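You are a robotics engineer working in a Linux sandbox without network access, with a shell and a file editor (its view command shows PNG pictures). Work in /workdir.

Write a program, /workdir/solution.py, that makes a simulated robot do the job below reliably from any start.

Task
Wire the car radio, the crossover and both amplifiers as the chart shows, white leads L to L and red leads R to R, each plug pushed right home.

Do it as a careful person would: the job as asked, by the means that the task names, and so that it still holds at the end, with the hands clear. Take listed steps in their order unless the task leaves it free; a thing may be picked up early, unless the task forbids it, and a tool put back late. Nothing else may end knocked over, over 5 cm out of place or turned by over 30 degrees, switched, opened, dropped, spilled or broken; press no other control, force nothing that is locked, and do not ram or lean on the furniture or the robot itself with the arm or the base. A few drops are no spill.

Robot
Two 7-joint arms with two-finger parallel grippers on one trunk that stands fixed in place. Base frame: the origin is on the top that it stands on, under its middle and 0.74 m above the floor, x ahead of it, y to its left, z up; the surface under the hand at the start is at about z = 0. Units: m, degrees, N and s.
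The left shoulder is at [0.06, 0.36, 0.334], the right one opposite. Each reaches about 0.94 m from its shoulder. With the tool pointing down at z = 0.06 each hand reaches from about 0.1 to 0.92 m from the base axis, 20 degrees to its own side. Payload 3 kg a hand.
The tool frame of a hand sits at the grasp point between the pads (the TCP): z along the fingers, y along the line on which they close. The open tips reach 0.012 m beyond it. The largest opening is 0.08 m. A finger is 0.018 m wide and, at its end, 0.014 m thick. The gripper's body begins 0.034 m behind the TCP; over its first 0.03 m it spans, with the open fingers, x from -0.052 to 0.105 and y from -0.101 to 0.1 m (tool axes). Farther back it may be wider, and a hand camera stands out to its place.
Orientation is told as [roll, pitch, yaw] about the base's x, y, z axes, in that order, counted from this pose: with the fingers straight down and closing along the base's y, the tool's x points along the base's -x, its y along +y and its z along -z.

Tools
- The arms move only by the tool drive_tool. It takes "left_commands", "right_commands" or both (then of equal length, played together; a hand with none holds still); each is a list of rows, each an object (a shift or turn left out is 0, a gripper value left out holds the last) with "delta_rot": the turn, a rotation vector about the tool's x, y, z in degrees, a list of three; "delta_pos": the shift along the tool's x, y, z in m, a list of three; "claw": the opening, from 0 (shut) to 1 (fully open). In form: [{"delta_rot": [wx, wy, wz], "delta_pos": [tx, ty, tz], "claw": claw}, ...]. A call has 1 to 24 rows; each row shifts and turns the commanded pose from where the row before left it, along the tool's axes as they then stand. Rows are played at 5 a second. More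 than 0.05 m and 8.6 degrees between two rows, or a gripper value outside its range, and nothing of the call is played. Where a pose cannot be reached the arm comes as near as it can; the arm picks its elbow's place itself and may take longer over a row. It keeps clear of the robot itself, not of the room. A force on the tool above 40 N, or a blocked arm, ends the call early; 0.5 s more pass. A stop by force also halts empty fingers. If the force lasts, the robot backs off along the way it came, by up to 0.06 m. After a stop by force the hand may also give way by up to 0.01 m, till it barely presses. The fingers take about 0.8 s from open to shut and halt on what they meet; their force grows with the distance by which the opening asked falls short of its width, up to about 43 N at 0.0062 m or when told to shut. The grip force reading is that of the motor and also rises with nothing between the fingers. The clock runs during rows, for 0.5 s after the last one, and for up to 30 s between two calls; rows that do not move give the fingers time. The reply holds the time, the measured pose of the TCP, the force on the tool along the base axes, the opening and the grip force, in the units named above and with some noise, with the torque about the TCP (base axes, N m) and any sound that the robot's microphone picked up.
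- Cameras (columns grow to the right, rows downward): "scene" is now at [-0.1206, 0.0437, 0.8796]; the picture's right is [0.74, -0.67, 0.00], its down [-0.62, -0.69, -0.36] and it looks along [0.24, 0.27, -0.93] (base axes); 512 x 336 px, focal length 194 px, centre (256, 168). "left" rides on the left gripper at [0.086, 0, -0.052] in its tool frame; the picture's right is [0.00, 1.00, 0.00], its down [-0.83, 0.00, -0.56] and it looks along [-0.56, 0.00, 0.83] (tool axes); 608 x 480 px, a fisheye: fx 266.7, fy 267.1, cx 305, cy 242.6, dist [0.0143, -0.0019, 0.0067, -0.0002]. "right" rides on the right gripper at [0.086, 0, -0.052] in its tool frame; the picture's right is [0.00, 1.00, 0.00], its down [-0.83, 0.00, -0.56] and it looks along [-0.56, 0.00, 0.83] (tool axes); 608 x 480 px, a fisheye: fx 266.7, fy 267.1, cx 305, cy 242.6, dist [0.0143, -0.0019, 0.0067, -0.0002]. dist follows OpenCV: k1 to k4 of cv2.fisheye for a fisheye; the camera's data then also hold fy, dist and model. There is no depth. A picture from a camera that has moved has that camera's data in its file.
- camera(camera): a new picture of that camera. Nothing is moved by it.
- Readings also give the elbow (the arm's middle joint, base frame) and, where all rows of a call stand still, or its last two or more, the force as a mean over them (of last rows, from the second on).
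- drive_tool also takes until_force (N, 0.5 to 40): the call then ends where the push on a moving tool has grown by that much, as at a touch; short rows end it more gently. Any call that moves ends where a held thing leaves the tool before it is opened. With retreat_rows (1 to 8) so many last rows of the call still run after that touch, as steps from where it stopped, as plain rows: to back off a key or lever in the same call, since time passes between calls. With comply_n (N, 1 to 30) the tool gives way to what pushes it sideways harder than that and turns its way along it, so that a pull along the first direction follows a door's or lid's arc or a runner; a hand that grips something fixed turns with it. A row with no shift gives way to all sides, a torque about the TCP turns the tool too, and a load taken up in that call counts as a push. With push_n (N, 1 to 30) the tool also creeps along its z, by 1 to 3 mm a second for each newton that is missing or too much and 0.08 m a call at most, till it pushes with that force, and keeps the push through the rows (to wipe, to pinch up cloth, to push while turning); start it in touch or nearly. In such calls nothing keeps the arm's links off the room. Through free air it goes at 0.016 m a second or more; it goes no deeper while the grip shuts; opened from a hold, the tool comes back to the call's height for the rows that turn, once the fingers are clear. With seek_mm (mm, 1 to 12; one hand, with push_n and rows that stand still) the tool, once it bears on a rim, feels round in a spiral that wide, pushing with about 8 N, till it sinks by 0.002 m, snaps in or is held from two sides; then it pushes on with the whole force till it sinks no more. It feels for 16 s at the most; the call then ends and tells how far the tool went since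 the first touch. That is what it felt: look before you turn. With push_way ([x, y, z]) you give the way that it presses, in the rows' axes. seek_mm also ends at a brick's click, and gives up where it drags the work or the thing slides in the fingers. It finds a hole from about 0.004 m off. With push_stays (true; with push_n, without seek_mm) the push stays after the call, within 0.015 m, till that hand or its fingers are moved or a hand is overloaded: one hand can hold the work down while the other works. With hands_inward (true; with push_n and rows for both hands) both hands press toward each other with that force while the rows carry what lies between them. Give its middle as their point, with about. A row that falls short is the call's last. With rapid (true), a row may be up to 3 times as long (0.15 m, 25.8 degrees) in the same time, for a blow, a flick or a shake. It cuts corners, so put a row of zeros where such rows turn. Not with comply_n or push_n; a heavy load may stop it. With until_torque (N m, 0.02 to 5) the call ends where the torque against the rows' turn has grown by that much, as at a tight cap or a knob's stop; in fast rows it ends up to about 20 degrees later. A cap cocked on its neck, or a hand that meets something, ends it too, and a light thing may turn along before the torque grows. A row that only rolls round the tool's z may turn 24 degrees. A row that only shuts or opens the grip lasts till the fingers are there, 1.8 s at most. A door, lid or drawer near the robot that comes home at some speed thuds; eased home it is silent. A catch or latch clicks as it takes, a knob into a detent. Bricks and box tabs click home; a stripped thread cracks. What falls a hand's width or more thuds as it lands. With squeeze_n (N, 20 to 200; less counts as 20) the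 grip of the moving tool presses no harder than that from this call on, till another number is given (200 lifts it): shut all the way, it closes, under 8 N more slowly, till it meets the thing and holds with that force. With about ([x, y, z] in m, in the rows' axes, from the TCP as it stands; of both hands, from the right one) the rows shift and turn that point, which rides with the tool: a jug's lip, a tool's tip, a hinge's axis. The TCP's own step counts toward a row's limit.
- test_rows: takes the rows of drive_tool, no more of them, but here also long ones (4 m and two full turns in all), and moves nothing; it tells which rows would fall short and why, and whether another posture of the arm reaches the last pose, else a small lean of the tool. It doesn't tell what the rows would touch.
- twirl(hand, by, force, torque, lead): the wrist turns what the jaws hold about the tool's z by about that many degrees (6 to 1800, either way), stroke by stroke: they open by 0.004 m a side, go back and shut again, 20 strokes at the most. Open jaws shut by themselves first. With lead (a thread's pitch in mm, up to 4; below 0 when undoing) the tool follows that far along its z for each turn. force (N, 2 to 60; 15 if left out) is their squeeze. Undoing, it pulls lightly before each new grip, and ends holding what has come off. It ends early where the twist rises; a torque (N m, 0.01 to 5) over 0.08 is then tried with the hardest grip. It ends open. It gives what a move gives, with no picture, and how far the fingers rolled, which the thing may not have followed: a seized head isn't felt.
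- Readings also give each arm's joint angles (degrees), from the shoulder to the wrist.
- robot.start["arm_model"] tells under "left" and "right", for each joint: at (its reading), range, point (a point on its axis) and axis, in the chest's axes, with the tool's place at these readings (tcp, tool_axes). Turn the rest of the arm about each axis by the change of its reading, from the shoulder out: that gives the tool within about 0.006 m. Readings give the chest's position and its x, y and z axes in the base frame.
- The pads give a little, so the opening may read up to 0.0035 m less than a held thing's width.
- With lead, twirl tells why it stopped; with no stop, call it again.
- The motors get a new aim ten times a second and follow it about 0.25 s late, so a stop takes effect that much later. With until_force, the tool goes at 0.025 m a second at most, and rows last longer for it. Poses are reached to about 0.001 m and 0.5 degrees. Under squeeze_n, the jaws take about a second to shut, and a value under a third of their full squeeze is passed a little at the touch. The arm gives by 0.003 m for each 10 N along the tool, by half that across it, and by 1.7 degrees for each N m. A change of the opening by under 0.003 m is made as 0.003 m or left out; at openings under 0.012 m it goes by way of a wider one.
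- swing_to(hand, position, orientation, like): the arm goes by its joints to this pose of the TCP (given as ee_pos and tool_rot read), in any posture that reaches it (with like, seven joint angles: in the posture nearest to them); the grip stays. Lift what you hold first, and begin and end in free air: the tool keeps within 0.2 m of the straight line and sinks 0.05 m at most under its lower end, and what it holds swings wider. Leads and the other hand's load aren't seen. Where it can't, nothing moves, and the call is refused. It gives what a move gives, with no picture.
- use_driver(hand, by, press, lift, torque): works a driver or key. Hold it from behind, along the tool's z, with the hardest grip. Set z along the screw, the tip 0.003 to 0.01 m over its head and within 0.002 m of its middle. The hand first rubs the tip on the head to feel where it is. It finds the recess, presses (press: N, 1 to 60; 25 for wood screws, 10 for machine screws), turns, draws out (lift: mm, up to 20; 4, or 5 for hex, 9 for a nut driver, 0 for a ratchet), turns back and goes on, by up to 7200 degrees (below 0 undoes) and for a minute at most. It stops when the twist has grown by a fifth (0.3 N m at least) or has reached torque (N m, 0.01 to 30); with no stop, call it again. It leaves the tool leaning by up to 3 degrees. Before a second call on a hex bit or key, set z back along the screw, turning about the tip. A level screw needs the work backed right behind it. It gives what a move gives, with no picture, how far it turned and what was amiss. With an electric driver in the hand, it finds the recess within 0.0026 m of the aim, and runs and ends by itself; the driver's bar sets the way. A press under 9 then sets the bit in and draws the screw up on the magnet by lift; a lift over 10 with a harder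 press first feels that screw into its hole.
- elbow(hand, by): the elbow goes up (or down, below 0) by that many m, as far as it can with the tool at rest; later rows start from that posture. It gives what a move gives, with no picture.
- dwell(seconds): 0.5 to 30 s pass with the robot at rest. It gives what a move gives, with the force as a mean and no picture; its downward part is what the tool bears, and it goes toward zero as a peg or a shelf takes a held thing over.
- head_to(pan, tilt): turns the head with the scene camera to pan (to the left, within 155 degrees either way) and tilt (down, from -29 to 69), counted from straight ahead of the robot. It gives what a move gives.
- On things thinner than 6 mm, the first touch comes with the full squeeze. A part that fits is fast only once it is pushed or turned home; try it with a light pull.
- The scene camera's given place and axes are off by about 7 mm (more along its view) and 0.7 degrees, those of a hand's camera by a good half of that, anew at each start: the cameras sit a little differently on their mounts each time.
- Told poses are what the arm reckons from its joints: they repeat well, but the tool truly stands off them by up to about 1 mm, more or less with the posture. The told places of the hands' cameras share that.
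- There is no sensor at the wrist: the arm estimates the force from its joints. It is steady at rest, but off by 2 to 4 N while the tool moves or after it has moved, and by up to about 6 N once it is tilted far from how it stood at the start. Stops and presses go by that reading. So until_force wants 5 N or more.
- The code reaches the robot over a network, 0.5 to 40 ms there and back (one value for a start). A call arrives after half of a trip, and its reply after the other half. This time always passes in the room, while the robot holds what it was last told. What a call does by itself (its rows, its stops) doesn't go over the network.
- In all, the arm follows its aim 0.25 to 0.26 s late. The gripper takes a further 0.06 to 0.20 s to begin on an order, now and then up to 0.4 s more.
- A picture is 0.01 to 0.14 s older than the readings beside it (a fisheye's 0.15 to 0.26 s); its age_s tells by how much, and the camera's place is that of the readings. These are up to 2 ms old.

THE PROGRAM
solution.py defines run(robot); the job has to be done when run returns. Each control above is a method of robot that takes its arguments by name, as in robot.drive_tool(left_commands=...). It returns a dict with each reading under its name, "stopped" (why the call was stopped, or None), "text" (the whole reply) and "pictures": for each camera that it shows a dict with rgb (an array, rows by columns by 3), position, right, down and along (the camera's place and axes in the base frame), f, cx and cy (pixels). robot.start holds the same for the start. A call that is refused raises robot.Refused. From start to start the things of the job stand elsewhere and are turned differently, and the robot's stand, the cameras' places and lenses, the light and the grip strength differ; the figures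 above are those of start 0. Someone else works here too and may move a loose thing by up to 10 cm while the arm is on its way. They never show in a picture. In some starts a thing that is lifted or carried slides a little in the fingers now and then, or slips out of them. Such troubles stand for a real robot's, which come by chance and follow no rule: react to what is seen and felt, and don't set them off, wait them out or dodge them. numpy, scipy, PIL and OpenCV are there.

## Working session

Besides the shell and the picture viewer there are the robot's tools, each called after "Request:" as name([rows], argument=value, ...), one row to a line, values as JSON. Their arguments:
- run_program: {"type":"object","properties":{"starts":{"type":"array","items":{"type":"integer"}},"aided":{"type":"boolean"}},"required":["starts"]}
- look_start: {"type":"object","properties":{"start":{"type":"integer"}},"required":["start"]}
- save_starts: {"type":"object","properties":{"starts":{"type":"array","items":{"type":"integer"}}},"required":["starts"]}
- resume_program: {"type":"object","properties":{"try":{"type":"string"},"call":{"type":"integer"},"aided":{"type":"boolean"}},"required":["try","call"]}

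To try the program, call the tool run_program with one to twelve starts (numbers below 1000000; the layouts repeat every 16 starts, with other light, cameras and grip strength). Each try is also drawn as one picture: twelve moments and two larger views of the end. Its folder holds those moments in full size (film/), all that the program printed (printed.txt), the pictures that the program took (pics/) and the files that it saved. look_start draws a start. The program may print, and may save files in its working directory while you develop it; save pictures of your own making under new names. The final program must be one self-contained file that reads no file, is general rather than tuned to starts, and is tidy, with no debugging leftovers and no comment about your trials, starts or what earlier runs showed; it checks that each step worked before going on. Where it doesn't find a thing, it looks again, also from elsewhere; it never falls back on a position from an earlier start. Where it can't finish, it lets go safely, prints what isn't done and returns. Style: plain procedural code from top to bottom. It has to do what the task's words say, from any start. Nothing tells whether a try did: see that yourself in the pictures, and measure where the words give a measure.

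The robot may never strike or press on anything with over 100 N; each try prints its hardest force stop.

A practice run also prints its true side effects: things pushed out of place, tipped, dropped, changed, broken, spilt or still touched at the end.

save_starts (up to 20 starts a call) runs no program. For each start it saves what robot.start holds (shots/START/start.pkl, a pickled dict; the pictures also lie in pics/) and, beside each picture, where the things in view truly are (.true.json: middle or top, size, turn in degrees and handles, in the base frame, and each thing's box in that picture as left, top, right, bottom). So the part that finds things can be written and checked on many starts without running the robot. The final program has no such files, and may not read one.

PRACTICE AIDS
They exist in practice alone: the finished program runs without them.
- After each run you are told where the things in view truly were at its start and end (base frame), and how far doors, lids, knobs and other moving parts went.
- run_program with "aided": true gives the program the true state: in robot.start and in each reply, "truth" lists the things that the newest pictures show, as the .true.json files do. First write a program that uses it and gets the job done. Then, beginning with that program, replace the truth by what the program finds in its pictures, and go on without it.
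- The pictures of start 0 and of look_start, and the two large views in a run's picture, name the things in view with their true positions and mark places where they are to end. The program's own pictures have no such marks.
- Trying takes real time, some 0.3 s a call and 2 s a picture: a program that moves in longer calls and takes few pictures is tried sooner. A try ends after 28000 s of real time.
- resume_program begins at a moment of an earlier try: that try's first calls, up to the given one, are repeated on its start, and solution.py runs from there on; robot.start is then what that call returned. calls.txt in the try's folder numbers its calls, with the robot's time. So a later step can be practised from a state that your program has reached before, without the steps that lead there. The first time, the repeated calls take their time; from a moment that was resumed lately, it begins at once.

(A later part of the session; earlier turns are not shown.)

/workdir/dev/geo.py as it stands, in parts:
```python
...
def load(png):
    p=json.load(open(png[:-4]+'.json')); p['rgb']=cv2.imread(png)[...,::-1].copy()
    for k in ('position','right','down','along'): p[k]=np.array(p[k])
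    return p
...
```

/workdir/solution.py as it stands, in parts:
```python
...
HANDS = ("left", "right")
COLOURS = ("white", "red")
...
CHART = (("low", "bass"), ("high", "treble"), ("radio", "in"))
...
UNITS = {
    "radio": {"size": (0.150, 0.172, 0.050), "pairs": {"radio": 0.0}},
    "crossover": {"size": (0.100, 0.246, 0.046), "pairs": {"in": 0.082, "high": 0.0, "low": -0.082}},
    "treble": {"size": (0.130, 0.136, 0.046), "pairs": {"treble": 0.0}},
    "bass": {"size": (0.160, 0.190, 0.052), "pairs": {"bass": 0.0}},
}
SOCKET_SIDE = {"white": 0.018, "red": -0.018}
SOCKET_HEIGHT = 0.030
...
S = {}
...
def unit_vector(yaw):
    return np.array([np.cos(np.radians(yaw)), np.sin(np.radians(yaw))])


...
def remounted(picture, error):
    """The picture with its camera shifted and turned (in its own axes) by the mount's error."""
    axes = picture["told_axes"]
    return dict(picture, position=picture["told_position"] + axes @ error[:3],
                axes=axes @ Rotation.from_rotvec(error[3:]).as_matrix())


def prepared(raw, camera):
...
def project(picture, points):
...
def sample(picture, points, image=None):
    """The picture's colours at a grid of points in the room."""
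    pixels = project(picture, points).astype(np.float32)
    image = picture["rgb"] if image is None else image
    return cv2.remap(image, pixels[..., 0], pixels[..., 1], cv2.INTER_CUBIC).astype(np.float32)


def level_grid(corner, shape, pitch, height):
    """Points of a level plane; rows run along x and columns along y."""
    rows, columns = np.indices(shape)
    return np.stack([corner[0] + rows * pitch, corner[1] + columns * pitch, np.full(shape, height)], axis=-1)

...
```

```bash
cd /workdir
cat > src/40_units.py <<'E'

# ---------------------------------------------------------------- the units and their sockets

def top_colour(unit, rgb):
    """Where the picture has the colour of this unit's top."""
    red, green, blue = np.moveaxis(cv2.GaussianBlur(rgb, (0, 0), 1.0) + 4.0, -1, 0)
    if unit == "crossover":
        return (blue > 1.2 * red) & (blue > 1.05 * green)
    if unit == "treble":
        return (red > 1.6 * green) & (blue > 0.65 * green)
    if unit == "bass":
        return (red > 1.02 * green) & (red < 1.6 * green) & (green > 1.3 * blue)
    return (red > 0.9 * green) & (red < 1.3 * green) & (blue > 0.8 * green) & (blue < 1.2 * green) & (green > 25)


def find_top(unit, pictures, corner, extent):
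    """The middle of the unit's front edge, sought in a level window, or None."""
    depth, width, height = UNITS[unit]["size"]
    pitch = 0.002
    grid = level_grid(corner, (int(extent[0] / pitch), int(extent[1] / pitch)), pitch, height)
    inner = (int(width / pitch) | 1, int(depth / pitch) | 1)
    outer = (inner[0] + 12, inner[1] + 12)
    best, place = 0.3, None
    for picture in pictures:
        mask = top_colour(unit, sample(picture, grid)).astype(np.float32)
        on, around = (cv2.boxFilter(mask, -1, size, normalize=False, borderType=cv2.BORDER_CONSTANT)
                      for size in (inner, outer))
        score = on / np.prod(inner) - 0.5 * (around - on) / (np.prod(outer) - np.prod(inner))
        _, value, _, (column, row) = cv2.minMaxLoc(score)
        if value > best:
            best, place = value, np.array([grid[row, column, 0] - depth / 2, grid[row, column, 1], 0.0])
    return place


def socket_place(socket, units=None):
    """The mouth of a socket, given as (pair, colour), and the yaw of a plug that stands in it."""
    pair, colour = socket
    unit = next(name for name in UNITS if pair in UNITS[name]["pairs"])
    x, y, yaw = (units or S["units"])[unit]
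    side = (UNITS[unit]["pairs"][pair] + SOCKET_SIDE[colour]) * unit_vector(yaw + 90.0)
    return np.array([x + side[0], y + side[1], SOCKET_HEIGHT]), yaw


def find_ring(picture, socket, search, near=None):
    """The socket's ring as seen on the unit's front: its middle and how well it matched."""
    place, yaw = socket_place(socket)
    place = place if near is None else near
    pitch, across = 0.0004, np.array([*unit_vector(yaw + 90.0), 0.0])
    half, reach = 30, int(search / pitch) + 1
    steps = np.arange(-half - reach, half + reach + 1) * pitch
    rgb = sample(picture, place + steps[None, :, None] * across + steps[:, None, None] * np.array([0, 0, 1.0]))
    strength = rgb[..., 0] - rgb[..., 1] if socket[1] == "red" else rgb.min(axis=-1)
    radius = np.hypot(*np.mgrid[-half:half + 1, -half:half + 1]) * pitch
    ring = cv2.GaussianBlur(((radius < 0.008) & (radius > 0.0025)).astype(np.float32), (0, 0), 1.3)
    match = cv2.matchTemplate(strength, ring, cv2.TM_CCOEFF_NORMED)
    _, value, _, (column, row) = cv2.minMaxLoc(match)
    if not (0 < row < 2 * reach and 0 < column < 2 * reach):
        return place, 0.0
    up, side = ((line[0] - line[2]) / (2 * (line[0] - 2 * line[1] + line[2]) - 1e-9)
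                for line in (match[row - 1:row + 2, column], match[row, column - 1:column + 2]))
    return place + pitch * ((column + side - reach) * across + np.array([0, 0, row + up - reach])), value


def ring_sightings(pictures, search):
    sightings = []
    for picture in pictures:
        picture = remounted(picture, S["mount"][picture["camera"]])
        for socket in itertools.product(itertools.chain(*CHART), COLOURS):
            if np.linalg.norm(socket_place(socket)[0] - picture["position"]) < 0.28:
                place, value = find_ring(picture, socket, search)
                if value > 0.78:
                    sightings.append((picture, socket, project(picture, place)))
    return sightings


def adjust(sightings):
    """Fit the units' places and the hand cameras' mounts to the sighted rings."""
    rough = np.concatenate([S["units"][unit] for unit in UNITS])
    spread = np.array([0.02, 0.02, 1.5] * len(UNITS) + [0.004, 0.004, 0.006, 0.007, 0.007, 0.007] * 2)
    expected = np.concatenate([rough * np.tile([1, 1, 0], len(UNITS)), np.zeros(12)])

    def unpack(values):
        return dict(zip(UNITS, values[:-12].reshape(-1, 3))), dict(zip(HANDS, values[-12:].reshape(2, 6)))

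    def misses(values):
        units, mounts = unpack(values)
        seen = [project(remounted(picture, mounts[picture["camera"]]), socket_place(socket, units)[0]) - pixel
                for picture, socket, pixel in sightings]
        return np.concatenate([*seen, 0.4 * (values - expected) / spread])

    first = np.concatenate([rough, *(S["mount"][hand] for hand in HANDS)])
    fit = least_squares(misses, first, loss="soft_l1", f_scale=0.6, x_scale=spread, max_nfev=30)
    units, mounts = unpack(fit.x)
    S["units"].update(units)
    S["mount"].update(mounts)
    errors = np.linalg.norm(fit.fun[:2 * len(sightings)].reshape(-1, 2), axis=1)
    return [sighting for sighting, error in zip(sightings, errors) if error < 1.5]

E
cat > dev/off.py <<'E'
import sys,glob,json,pickle,time,os
import numpy as np, cv2
os.chdir('/workdir')
for f in sorted(glob.glob('src/*.py')): exec(compile(open(f).read(),f,'exec'))
def raw(png):
    p=json.load(open(png[:-4]+'.json')); p['rgb']=cv2.imread(png)[...,::-1].copy(); return p
def pic(png): return prepared(raw(png),png[:-4].split('_')[-1])
def save(f,rgb): cv2.imwrite(f,np.ascontiguousarray(np.clip(rgb,0,255).astype(np.uint8)[...,::-1]))
def gam(im,g=0.6): return (255*(np.clip(im,0,255)/255.)**g).astype(np.uint8)
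def reset(): S.clear(); S.update(mount={c:np.zeros(6) for c in ('left','right','scene')},units={},plugged={})
def tile(ims,cols):
    h=max(i.shape[0] for i in ims); w=max(i.shape[1] for i in ims); M=np.zeros(((len(ims)+cols-1)//cols*h,cols*w,3),np.uint8)
    for k,i in enumerate(ims): M[k//cols*h:k//cols*h+i.shape[0],k%cols*w:k%cols*w+i.shape[1]]=i
    return M
DATA=sorted(glob.glob('runs/009_*')+glob.glob('runs/010_*'),key=lambda d:int(d.split('start')[1]))
E
cat > dev/t_cal.py <<'E'
exec(open('/workdir/dev/off.py').read())
out={}
for D in DATA:
    reset(); t=time.time()
    F=sorted(f for f in glob.glob(D+'/pics/*.png') if '/000' not in f); P=[pic(f) for f in F]
    sur=[P[0],P[4],P[5]]; close=[P[i] for i in (1,2,3,6,7,8)]
    c=find_top('crossover',sur,(0.3,-0.4),(0.35,1.1)); S['units']['crossover']=c
    for u in ('radio','treble','bass'): S['units'][u]=find_top(u,sur,(c[0]-0.05,c[1]-0.65),(0.27,1.1))
    rough={k:v.copy() for k,v in S['units'].items()}
    n=[]
    for search in (0.016,0.004):
        s=ring_sightings(close,search); g=adjust(s); n+=[len(s),len(g)]
    U=S['units']
    res=np.array([project(remounted(p,S['mount'][p['camera']]),socket_place(k)[0])-px for p,k,px in g])
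    print(D[-7:],n,'rms %.2f'%res.std(),' '.join('%s %.4f %.3f %.1f (%d,%d)'%(k[0],U[k][0],U[k][1]-(U['crossover'][1] if k!='crossover' else 0),U[k][2],*(1000*(rough[k]-U[k])[:2])) for k in UNITS),*[np.round(S['mount'][h][:3]*1000,0) for h in HANDS],'%.1fs'%(time.time()-t))
    out[D]=(dict(S['units']),dict(S['mount']))
pickle.dump(out,open('tmp/cal.pkl','wb'))
E
python3 dev/t_cal.py
```

```text
_start0 [26, 26, 26, 26] rms 0.15 r 0.3990 0.220 0.0 (0,0) c 0.4004 0.274 -0.2 (1,-10) t 0.4003 -0.220 0.1 (0,-6) b 0.4005 -0.410 0.1 (-4,0) [ 1. -4.  9.] [ 3. -1. -9.] 0.7s
_start1 [30, 30, 30, 30] rms 0.14 r 0.3984 0.240 0.1 (-3,8) c 0.3985 0.174 -0.0 (1,6) t 0.3987 -0.220 0.1 (-1,0) b 0.3989 -0.410 0.1 (-2,0) [-4. -1. -5.] [-2.  0.  1.] 0.7s
_start3 [24, 24, 29, 29] rms 0.21 r 0.3987 0.240 -0.0 (-5,-30) c 0.3989 0.075 0.0 (1,9) t 0.4030 -0.195 0.0 (0,0) b 0.3989 -0.410 0.4 (0,-2) [ 3. -4. -7.] [-1. -3.  1.] 0.7s
_start4 [11, 9, 10, 10] rms 0.07 r 0.4003 0.223 -0.2 (-1,-9) c 0.4260 0.290 -0.0 (0,0) t 0.3991 -0.236 -0.1 (-4,24) b 0.4000 -0.426 0.1 (1,-7) [-0.  1. -5.] [ 3. -3.  1.] 0.6s
_start7 [9, 9, 11, 11] rms 0.14 r 0.3910 0.201 0.0 (0,0) c 0.3990 0.275 0.0 (-3,-20) t 0.4011 -0.221 -0.3 (15,-9) b 0.3991 -0.410 0.7 (-5,1) [-0. -1.  5.] [ 1. -0. -3.] 0.5s
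_start9 [30, 30, 32, 32] rms 0.23 r 0.3910 0.216 0.0 (0,0) c 0.3994 0.074 -0.0 (-3,-10) t 0.3995 -0.220 0.1 (-6,-3) b 0.3998 -0.410 -0.0 (-9,2) [ 1. -4. 14.] [-1.  3. -6.] 0.8s
start11 [30, 30, 33, 33] rms 0.13 r 0.3993 0.240 0.1 (1,-2) c 0.3992 0.024 -0.0 (0,1) t 0.3994 -0.184 0.0 (5,-12) b 0.3993 -0.410 0.2 (-1,-6) [-3. -6. -3.] [ 2.  2. -2.] 0.7s
start12 [28, 27, 29, 28] rms 0.25 r 0.3910 0.206 0.0 (0,0) c 0.3997 0.274 0.1 (-3,5) t 0.3998 -0.220 0.1 (-4,-2) b 0.4000 -0.410 0.3 (-7,-4) [-2. -5.  2.] [-2.  3.  0.] 0.6s
start13 [30, 30, 30, 30] rms 0.17 r 0.3997 0.240 0.1 (0,-5) c 0.3999 0.275 -0.0 (0,0) t 0.3997 -0.220 -0.1 (1,-7) b 0.3980 -0.429 -0.0 (0,0) [-0. -2. -1.] [ 2. -1.  2.] 0.7s
start14 [9, 9, 9, 9] rms 0.05 r 0.4005 0.226 0.2 (0,-8) c 0.4260 0.288 -0.0 (0,0) t 0.3995 -0.199 -0.0 (3,-11) b 0.3998 -0.424 -0.1 (0,-1) [ 0. -1. -2.] [-3. -3. -1.] 0.5s
```

```bash
cd /workdir; cat > dev/t2.py <<'E'
exec(open('/workdir/dev/off.py').read())
T=[]
YC={0:.274,1:.174,3:.074,4:.274,7:.274,9:.074,11:.024,12:.274,13:.274,14:.274}
for D in DATA:
    reset(); s=int(D.split('start')[1]); yc=YC[s]
    F=sorted(f for f in glob.glob(D+'/pics/*.png') if '/000' not in f); P=[pic(f) for f in F]
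    line=[]
    for k in (4,5):
        for y in (0.24,0,-0.22,-0.41):
            if k==5 and y<0: continue
            line.append(np.median(sample(P[k],level_grid((0.405,yc+y-0.05),(20,50),0.002,0.048)).reshape(-1,3),0).astype(int).tolist())
        line.append(np.median(sample(P[k],level_grid((0.2,yc-0.1),(80,150),0.002,0.0)).reshape(-1,3),0).astype(int).tolist())
    print(s,*line)
    if s in (3,4,7,14):
        T.append(gam(sample(P[4],level_grid((0.3,yc-0.55),(150,460),0.002,0.048)),0.8)[::-1,::-1]);T.append(gam(sample(P[5],level_grid((0.3,yc-0.55),(150,460),0.002,0.048)),0.8)[::-1,::-1])
save('tmp/a.png',tile(T,4))
E
python3 dev/t2.py
```

```text
0 [92, 83, 77] [35, 40, 51] [109, 46, 38] [130, 99, 67] [78, 83, 68] [65, 51, 40] [65, 77, 106] [83, 90, 73]
1 [121, 111, 100] [39, 45, 54] [123, 52, 41] [175, 137, 86] [83, 93, 73] [72, 59, 46] [76, 89, 120] [99, 109, 88]
3 [116, 108, 99] [45, 55, 70] [128, 54, 44] [186, 148, 95] [88, 99, 80] [50, 40, 31] [68, 80, 108] [88, 98, 80]
4 [107, 98, 90] [44, 54, 69] [109, 45, 37] [179, 142, 91] [93, 101, 82] [51, 39, 32] [86, 90, 122] [94, 104, 88]
7 [94, 86, 78] [54, 66, 83] [110, 47, 39] [174, 139, 88] [91, 102, 81] [45, 37, 29] [60, 75, 102] [81, 93, 75]
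9 [139, 123, 111] [64, 69, 84] [152, 61, 50] [212, 162, 101] [112, 121, 95] [65, 51, 39] [89, 106, 143] [124, 139, 112]
11 [128, 124, 117] [47, 58, 74] [141, 62, 53] [199, 164, 107] [86, 99, 82] [53, 43, 34] [77, 95, 128] [102, 116, 95]
12 [115, 107, 98] [61, 64, 76] [135, 61, 50] [193, 156, 101] [95, 107, 87] [66, 51, 40] [88, 97, 123] [105, 110, 88]
13 [105, 98, 93] [40, 48, 63] [110, 46, 39] [167, 133, 88] [85, 96, 80] [55, 46, 36] [73, 89, 119] [88, 101, 82]
14 [119, 110, 103] [40, 48, 59] [123, 51, 43] [181, 144, 94] [93, 104, 85] [51, 40, 32] [73, 85, 115] [89, 98, 81]
```

View /workdir/tmp/a.png

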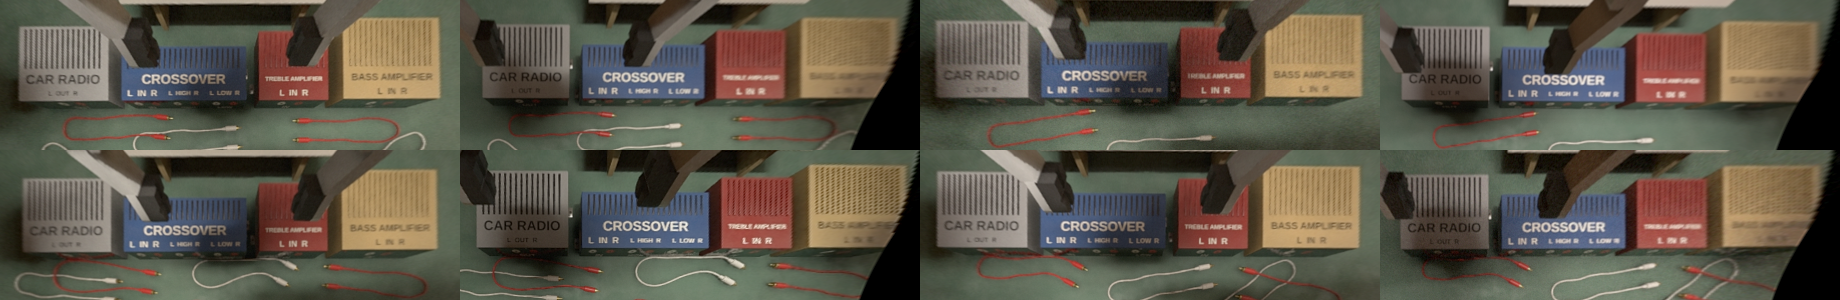

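```bash
cd /workdir; python3 - <<'E'
s=open('src/40_units.py').read()
s=s.replace("""    return (red > 0.9 * green) & (red < 1.3 * green) & (blue > 0.8 * green) & (blue < 1.2 * green) & (green > 25)
""","""    return (red > 0.97 * green) & (red < 1.35 * green) & (blue > 0.75 * green) & (blue < 1.15 * green) & (green > 20)
""")
s=s.replace("""    best, place = 0.3, None""","""    best, place = 0.25, None""")
s=s.replace("""        _, value, _, (column, row) = cv2.minMaxLoc(score)
""","""        slant = np.abs(grid[..., 1] - picture["position"][1]) / picture["position"][2]
        _, value, _, (column, row) = cv2.minMaxLoc(score / (1.0 + 0.5 * slant ** 2))
""")
a=s.index("def find_ring"); b=s.index("def adjust")
s=s[:a]+'''def ring_match(picture, place, yaw, colour, sideways, upward):
    """How well a ring matches round this place on a front: scores, and the points they belong to."""
    pitch, half = 0.0004, 30
    ups, sides = (np.arange(-half - int(reach / pitch), half + int(reach / pitch) + 1) * pitch
                  for reach in (upward, sideways))
    points = place + sides[None, :, None] * [*unit_vector(yaw + 90.0), 0.0] + ups[:, None, None] * [0.0, 0.0, 1.0]
    rgb = sample(picture, points)
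    strength = rgb[..., 0] - rgb[..., 1] if colour == "red" else rgb.min(axis=-1)
    radius = np.hypot(*np.mgrid[-half:half + 1, -half:half + 1]) * pitch
    ring = cv2.GaussianBlur(((radius < 0.008) & (radius > 0.0025)).astype(np.float32), (0, 0), 1.3)
    return cv2.matchTemplate(strength, ring, cv2.TM_CCOEFF_NORMED), points[half:-half, half:-half]


def find_ring(picture, place, yaw, colour, search):
    """The middle of the socket's ring close to this place, or None."""
    match, points = ring_match(picture, place, yaw, colour, search, search)
    _, value, _, (column, row) = cv2.minMaxLoc(match)
    if value < 0.78 or not (0 < row < match.shape[0] - 1 and 0 < column < match.shape[1] - 1):
        return None
    up, side = ((line[0] - line[2]) / (2 * (line[0] - 2 * line[1] + line[2]) - 1e-9)
                for line in (match[row - 1:row + 2, column], match[row, column - 1:column + 2]))
    return points[row, column] + up * (points[1, 0] - points[0, 0]) + side * (points[0, 1] - points[0, 0])


def front_shift(picture, sockets, search):
    """The level shift that lays a unit's sockets best onto the rings in the picture."""
    best, shift = -1.0, None
    for ahead in np.arange(-search, search + 0.001, 0.003):
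        total = 0.0
        for socket in sockets:
            place, yaw = socket_place(socket)
            match, points = ring_match(picture, place + [ahead, 0, 0], yaw, socket[1], search, 0.0013)
            total = total + match.max(axis=0)
        if total.max() > best:
            best, shift = total.max(), points[len(points) // 2, total.argmax()] - place
    return shift


def ring_sightings(pictures, search):
    """Every ring that the pictures show from close by, with its pixel."""
    sightings = []
    for picture, unit in itertools.product(pictures, UNITS):
        picture = remounted(picture, S["mount"][picture["camera"]])
        sockets = [socket for socket in itertools.product(UNITS[unit]["pairs"], COLOURS)
                   if np.linalg.norm(socket_place((socket[0], "red"))[0] - picture["position"]) < 0.28]
        shift = front_shift(picture, sockets, search) if sockets and search else 0.0
        for socket in sockets:
            place, yaw = socket_place(socket)
            ring = find_ring(picture, place + shift, yaw, socket[1], 0.005)
            if ring is not None:
                sightings.append((picture, socket, project(picture, ring)))
    return sightings


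'''+s[b:]
open('src/40_units.py','w').write(s)
E
sed -i 's/(0.016,0.004)/(0.039,0)/' dev/t_cal.py; python3 dev/t_cal.py
```

```text
_start0 [28, 28, 30, 30] rms 0.14 r 0.4006 0.240 -0.3 (6,-8) c 0.4003 0.274 -0.2 (1,-4) t 0.4004 -0.220 0.2 (0,-6) b 0.4004 -0.410 0.1 (-4,0) [ 1. -5.  9.] [ 3. -1. -9.] 2.4s
_start1 [31, 31, 30, 30] rms 0.14 r 0.3984 0.240 0.2 (-5,0) c 0.3985 0.174 -0.0 (1,6) t 0.3988 -0.220 0.1 (-1,0) b 0.3990 -0.410 0.1 (-2,5) [-4. -1. -5.] [-2.  0.  1.] 2.4s
_start3 [36, 36, 36, 36] rms 0.23 r 0.3988 0.240 -0.0 (0,-6) c 0.3990 0.075 0.1 (0,0) t 0.3993 -0.220 0.2 (0,-2) b 0.3993 -0.410 0.3 (-1,3) [ 3. -4. -7.] [-1. -3.  1.] 2.6s
_start4 [35, 35, 34, 34] rms 0.15 r 0.4003 0.240 0.1 (-5,-6) c 0.4001 0.274 -0.1 (5,-1) t 0.4000 -0.220 0.1 (3,-3) b 0.4002 -0.410 0.1 (5,0) [ 0.  2. -5.] [ 4. -3.  3.] 2.6s
_start7 [29, 29, 31, 31] rms 0.21 r 0.3980 0.240 -0.2 (7,-3) c 0.3983 0.274 0.1 (0,0) t 0.3985 -0.220 -0.0 (-1,-1) b 0.3985 -0.410 0.5 (-4,2) [ 0. -4.  8.] [ 0. -2. -4.] 2.4s
_start9 [28, 28, 36, 36] rms 0.22 r 0.3997 0.240 0.3 (11,-10) c 0.3995 0.074 -0.0 (-3,-10) t 0.3996 -0.220 0.1 (-6,-3) b 0.3998 -0.410 -0.0 (-9,2) [ 2. -4. 14.] [-1.  3. -6.] 2.7s
start11 [37, 37, 37, 37] rms 0.11 r 0.3993 0.240 0.1 (1,0) c 0.3992 0.024 -0.0 (0,-4) t 0.3992 -0.220 -0.0 (1,-6) b 0.3992 -0.410 0.2 (-1,-2) [-3. -6. -3.] [ 2.  2. -2.] 2.6s
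start12 [34, 33, 34, 33] rms 0.26 r 0.3999 0.240 0.0 (5,-4) c 0.3998 0.274 0.0 (-3,1) t 0.3998 -0.220 0.1 (-4,-2) b 0.3999 -0.410 0.3 (-5,3) [-2. -5.  2.] [-2.  3.  0.] 2.6s
start13 [34, 34, 34, 34] rms 0.18 r 0.3997 0.240 0.1 (-4,-3) c 0.3999 0.275 -0.0 (0,-6) t 0.3997 -0.220 -0.1 (1,-7) b 0.3997 -0.410 -0.1 (0,-3) [-0. -2. -1.] [ 2. -1.  2.] 2.5s
start14 [34, 34, 34, 34] rms 0.26 r 0.4008 0.240 -0.0 (-1,-4) c 0.4007 0.274 -0.1 (5,2) t 0.4006 -0.220 0.2 (4,0) b 0.4007 -0.410 -0.1 (3,4) [ 1. -2. -3.] [-2. -2. -0.] 2.5s
```

```bash
cd /workdir && ls -la . src dev tmp runs && cat src/10_head.py src/20_motion.py src/30_camera.py
```

```text
.:
total 48
drwxr-xr-x  9 agent agent 4096 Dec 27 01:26 .
drwxr-xr-x 22 root  root  4096 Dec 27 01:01 ..
drwxr-xr-x  2 agent agent 4096 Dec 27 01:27 dev
drwxr-xr-x  2 agent agent 4096 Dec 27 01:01 pics
drwxr-xr-x 19 agent agent 4096 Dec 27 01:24 runs
drwxr-xr-x 18 agent agent 4096 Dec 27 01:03 shots
-rw-r--r--  1 agent agent 7802 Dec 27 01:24 solution.py
drwxr-xr-x  2 agent agent 4096 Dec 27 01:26 src
drwxr-xr-x  3 agent agent 4096 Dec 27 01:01 start0
drwxr-xr-x  2 agent agent 4096 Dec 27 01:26 tmp

dev:
total 52
drwxr-xr-x 2 agent agent 4096 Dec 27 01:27 .
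drwxr-xr-x 9 agent agent 4096 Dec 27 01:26 ..
-rw-r--r-- 1 agent agent 1986 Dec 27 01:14 base.py
-rw-r--r-- 1 agent agent 2446 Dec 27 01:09 cal1.py
-rw-r--r-- 1 agent agent 1582 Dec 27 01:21 coarse.py
-rw-r--r-- 1 agent agent 1135 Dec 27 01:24 e1.py
-rw-r--r-- 1 agent agent 2410 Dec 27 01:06 geo.py
-rw-r--r-- 1 agent agent  589 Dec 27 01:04 mont.py
-rw-r--r-- 1 agent agent  972 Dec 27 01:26 off.py
-rw-r--r-- 1 agent agent  916 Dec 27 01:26 t2.py
-rw-r--r-- 1 agent agent 1078 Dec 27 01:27 t_cal.py
-rw-r--r-- 1 agent agent 1322 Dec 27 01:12 z1.py
-rw-r--r-- 1 agent agent 1195 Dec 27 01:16 z2.py

runs:
total 76
drwxr-xr-x 19 agent agent 4096 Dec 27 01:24 .
drwxr-xr-x  9 agent agent 4096 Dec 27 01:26 ..
drwxr-xr-x  3 agent agent 4096 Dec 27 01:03 002_start1
drwxr-xr-x  4 agent agent 4096 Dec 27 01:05 003_start2
drwxr-xr-x  4 agent agent 4096 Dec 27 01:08 004_start2
drwxr-xr-x  4 agent agent 4096 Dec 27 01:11 005_start2
drwxr-xr-x  4 agent agent 4096 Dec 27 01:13 006_start2
drwxr-xr-x  4 agent agent 4096 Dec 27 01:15 007_start2
drwxr-xr-x  4 agent agent 4096 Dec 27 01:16 008_start2
drwxr-xr-x  4 agent agent 4096 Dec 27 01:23 009_start0
drwxr-xr-x  4 agent agent 4096 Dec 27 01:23 009_start11
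drwxr-xr-x  4 agent agent 4096 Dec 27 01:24 010_start1
drwxr-xr-x  4 agent agent 4096 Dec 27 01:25 010_start12
drwxr-xr-x  4 agent agent 4096 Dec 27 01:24 010_start13
drwxr-xr-x  4 agent agent 4096 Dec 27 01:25 010_start14
drwxr-xr-x  4 agent agent 4096 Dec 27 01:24 010_start3
drwxr-xr-x  4 agent agent 4096 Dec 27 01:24 010_start4
drwxr-xr-x  4 agent agent 4096 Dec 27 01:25 010_start7
drwxr-xr-x  4 agent agent 4096 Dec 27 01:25 010_start9

src:
total 28
drwxr-xr-x 2 agent agent 4096 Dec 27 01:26 .
drwxr-xr-x 9 agent agent 4096 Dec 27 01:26 ..
-rw-r--r-- 1 agent agent 1479 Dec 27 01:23 10_head.py
-rw-r--r-- 1 agent agent 2884 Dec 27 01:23 20_motion.py
-rw-r--r-- 1 agent agent 2304 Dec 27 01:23 30_camera.py
-rw-r--r-- 1 agent agent 6356 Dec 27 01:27 40_units.py

tmp:
total 3564
drwxr-xr-x 2 agent agent    4096 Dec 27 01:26 .
drwxr-xr-x 9 agent agent    4096 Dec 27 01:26 ..
-rw-r--r-- 1 agent agent  883976 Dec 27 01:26 a.png
-rw-r--r-- 1 agent agent  936742 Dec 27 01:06 b.png
-rw-r--r-- 1 agent agent 1809137 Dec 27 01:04 c.png
-rw-r--r-- 1 agent agent    5091 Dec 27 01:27 cal.pkl
"""Wire the car radio, the crossover and both amplifiers with the six audio leads.

The hand cameras are calibrated on the sockets. Then, again and again, the table is
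surveyed, the leads are traced, and one plug is carried to its socket and pushed home.
A plug that cannot be gripped where it lies is first drawn into the open by its cord.

Poses are [x, y, z, roll, pitch, yaw] in the base frame, in metres and degrees.
"""
import itertools

import cv2
import numpy as np
from scipy.optimize import least_squares, minimize
from scipy.spatial.transform import Rotation

HANDS = ("left", "right")
COLOURS = ("white", "red")

# The chart: which pair of sockets is joined to which. White is L, red is R.
CHART = (("low", "bass"), ("high", "treble"), ("radio", "in"))

# The units: depth, width and height, and the middle of each socket pair along the front.
UNITS = {
    "radio": {"size": (0.150, 0.172, 0.050), "pairs": {"radio": 0.0}},
    "crossover": {"size": (0.100, 0.246, 0.046), "pairs": {"in": 0.082, "high": 0.0, "low": -0.082}},
    "treble": {"size": (0.130, 0.136, 0.046), "pairs": {"treble": 0.0}},
    "bass": {"size": (0.160, 0.190, 0.052), "pairs": {"bass": 0.0}},
}
SOCKET_SIDE = {"white": 0.018, "red": -0.018}
SOCKET_HEIGHT = 0.030

# The robot.
SHOULDER = {"left": np.array([0.06, 0.36]), "right": np.array([0.06, -0.36])}
SIDE = {"left": 1, "right": -1}
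FINGERS_DOWN = np.diag([-1.0, 1.0, -1.0])

# What the program knows so far; filled in by run().
S = {}


# ---------------------------------------------------------------- moving

def wrap(angle):
    return (angle + 180.0) % 360.0 - 180.0


def unit_vector(yaw):
    return np.array([np.cos(np.radians(yaw)), np.sin(np.radians(yaw))])


def heading_of(vector):
    return np.degrees(np.arctan2(vector[1], vector[0]))


def axes_of(pose):
    return Rotation.from_euler("xyz", pose[3:], degrees=True).as_matrix() @ FINGERS_DOWN


def wrist_middle(hand, place):
    """The yaw at which the last joint stands in the middle of its range."""
    return heading_of(place[:2] - SHOULDER[hand]) - 45.0 * SIDE[hand]


def make_pose(hand, place, yaw=0.0, pitch=0.0, roll=0.0):
    """A pose whose yaw is counted the way round that the wrist can turn."""
    middle = wrist_middle(hand, np.asarray(place))
    return np.array([*place, roll, pitch, middle + wrap(yaw - middle)], float)


def reading(hand, name):
    return S["reply"][f"{hand}_{name}"]


def pose_of(hand):
    roll, pitch, yaw = reading(hand, "tool_rot")
    return make_pose(hand, reading(hand, "ee_pos"), yaw, pitch, roll)


def raised(pose, height):
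    return np.array([pose[0], pose[1], height, *pose[3:]])


def rows_through(hand, poses, step, turn):
    """Rows that lead from where the hand stands through these poses."""
    rows, last = [], pose_of(hand)
    for goal in poses:
        change = goal - last
        count = int(np.ceil(max(np.linalg.norm(change[:3]) / step, np.abs(change[3:]).sum() / turn, 1e-6)))
        for k in range(count):
            before, after = axes_of(last + change * k / count), axes_of(last + change * (k + 1) / count)
            rows.append({"delta_pos": (before.T @ change[:3] / count).tolist(),
                         "delta_rot": Rotation.from_matrix(before.T @ after).as_rotvec(degrees=True).tolist()})
        last = goal
    return rows


def drive(hand, rows, **options):
    """Play the rows; True if nothing stopped them."""
    for first in range(0, len(rows), 24):
        S["reply"] = S["robot"].drive_tool(**{f"{hand}_commands": rows[first:first + 24]}, **options)
        if S["reply"]["stopped"]:
            return False
    return True


def move(hand, poses, step=0.045, opening=None, **options):
    """Go through the poses; True if the hand arrived."""
    rows = rows_through(hand, poses, step, 8.3)
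    if opening is not None:
        rows[0]["claw"] = opening / 0.08
    unstopped = drive(hand, rows, **options)
    miss = pose_of(hand) - poses[-1]
    return unstopped and np.linalg.norm(miss[:3]) < 0.008 and np.abs(wrap(miss[3:])).max() < 3.0


def in_reach(hand, poses):
    """Ask the robot whether it can go through the poses from where it stands."""
    rows = rows_through(hand, poses, 0.25, 60.0)
    try:
        return "fall short" not in S["robot"].test_rows(**{f"{hand}_commands": rows})["text"]
    except S["robot"].Refused:
        return False


# ---------------------------------------------------------------- pictures

def remounted(picture, error):
    """The picture with its camera shifted and turned (in its own axes) by the mount's error."""
    axes = picture["told_axes"]
    return dict(picture, position=picture["told_position"] + axes @ error[:3],
                axes=axes @ Rotation.from_rotvec(error[3:]).as_matrix())


def prepared(raw, camera):
    picture = {"rgb": np.asarray(raw["rgb"])[..., :3], "camera": camera,
               "told_position": np.asarray(raw["position"], float),
               "told_axes": np.stack([raw["right"], raw["down"], raw["along"]], axis=1),
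               "focal": np.array([raw["f"], raw.get("fy", raw["f"])]),
               "centre": np.array([raw["cx"], raw["cy"]]),
               "dist": np.asarray(raw["dist"]) if raw.get("model") == "fisheye" else None}
    return remounted(picture, S["mount"][camera])


def photograph(hand):
    """A picture from a hand's camera, taken once the arm has come to rest."""
    S["reply"] = S["robot"].dwell(seconds=0.5)
    picture = prepared(S["robot"].camera(camera=hand)["pictures"][hand], hand)
    picture["pose"] = pose_of(hand)
    return picture


def project(picture, points):
    local = (np.asarray(points) - picture["position"]) @ picture["axes"]
    if picture["dist"] is None:
        return picture["centre"] + picture["focal"] * local[..., :2] / np.maximum(local[..., 2:], 1e-6)
    radius = np.hypot(local[..., 0], local[..., 1]) + 1e-12
    angle = np.arctan2(radius, local[..., 2])
    bent = angle * np.polyval([*picture["dist"][::-1], 1.0], angle ** 2)
    return picture["centre"] + picture["focal"] * local[..., :2] * (bent / radius)[..., None]


def sample(picture, points, image=None):
    """The picture's colours at a grid of points in the room."""
    pixels = project(picture, points).astype(np.float32)
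    image = picture["rgb"] if image is None else image
    return cv2.remap(image, pixels[..., 0], pixels[..., 1], cv2.INTER_CUBIC).astype(np.float32)


def level_grid(corner, shape, pitch, height):
    """Points of a level plane; rows run along x and columns along y."""
    rows, columns = np.indices(shape)
    return np.stack([corner[0] + rows * pitch, corner[1] + columns * pitch, np.full(shape, height)], axis=-1)
```

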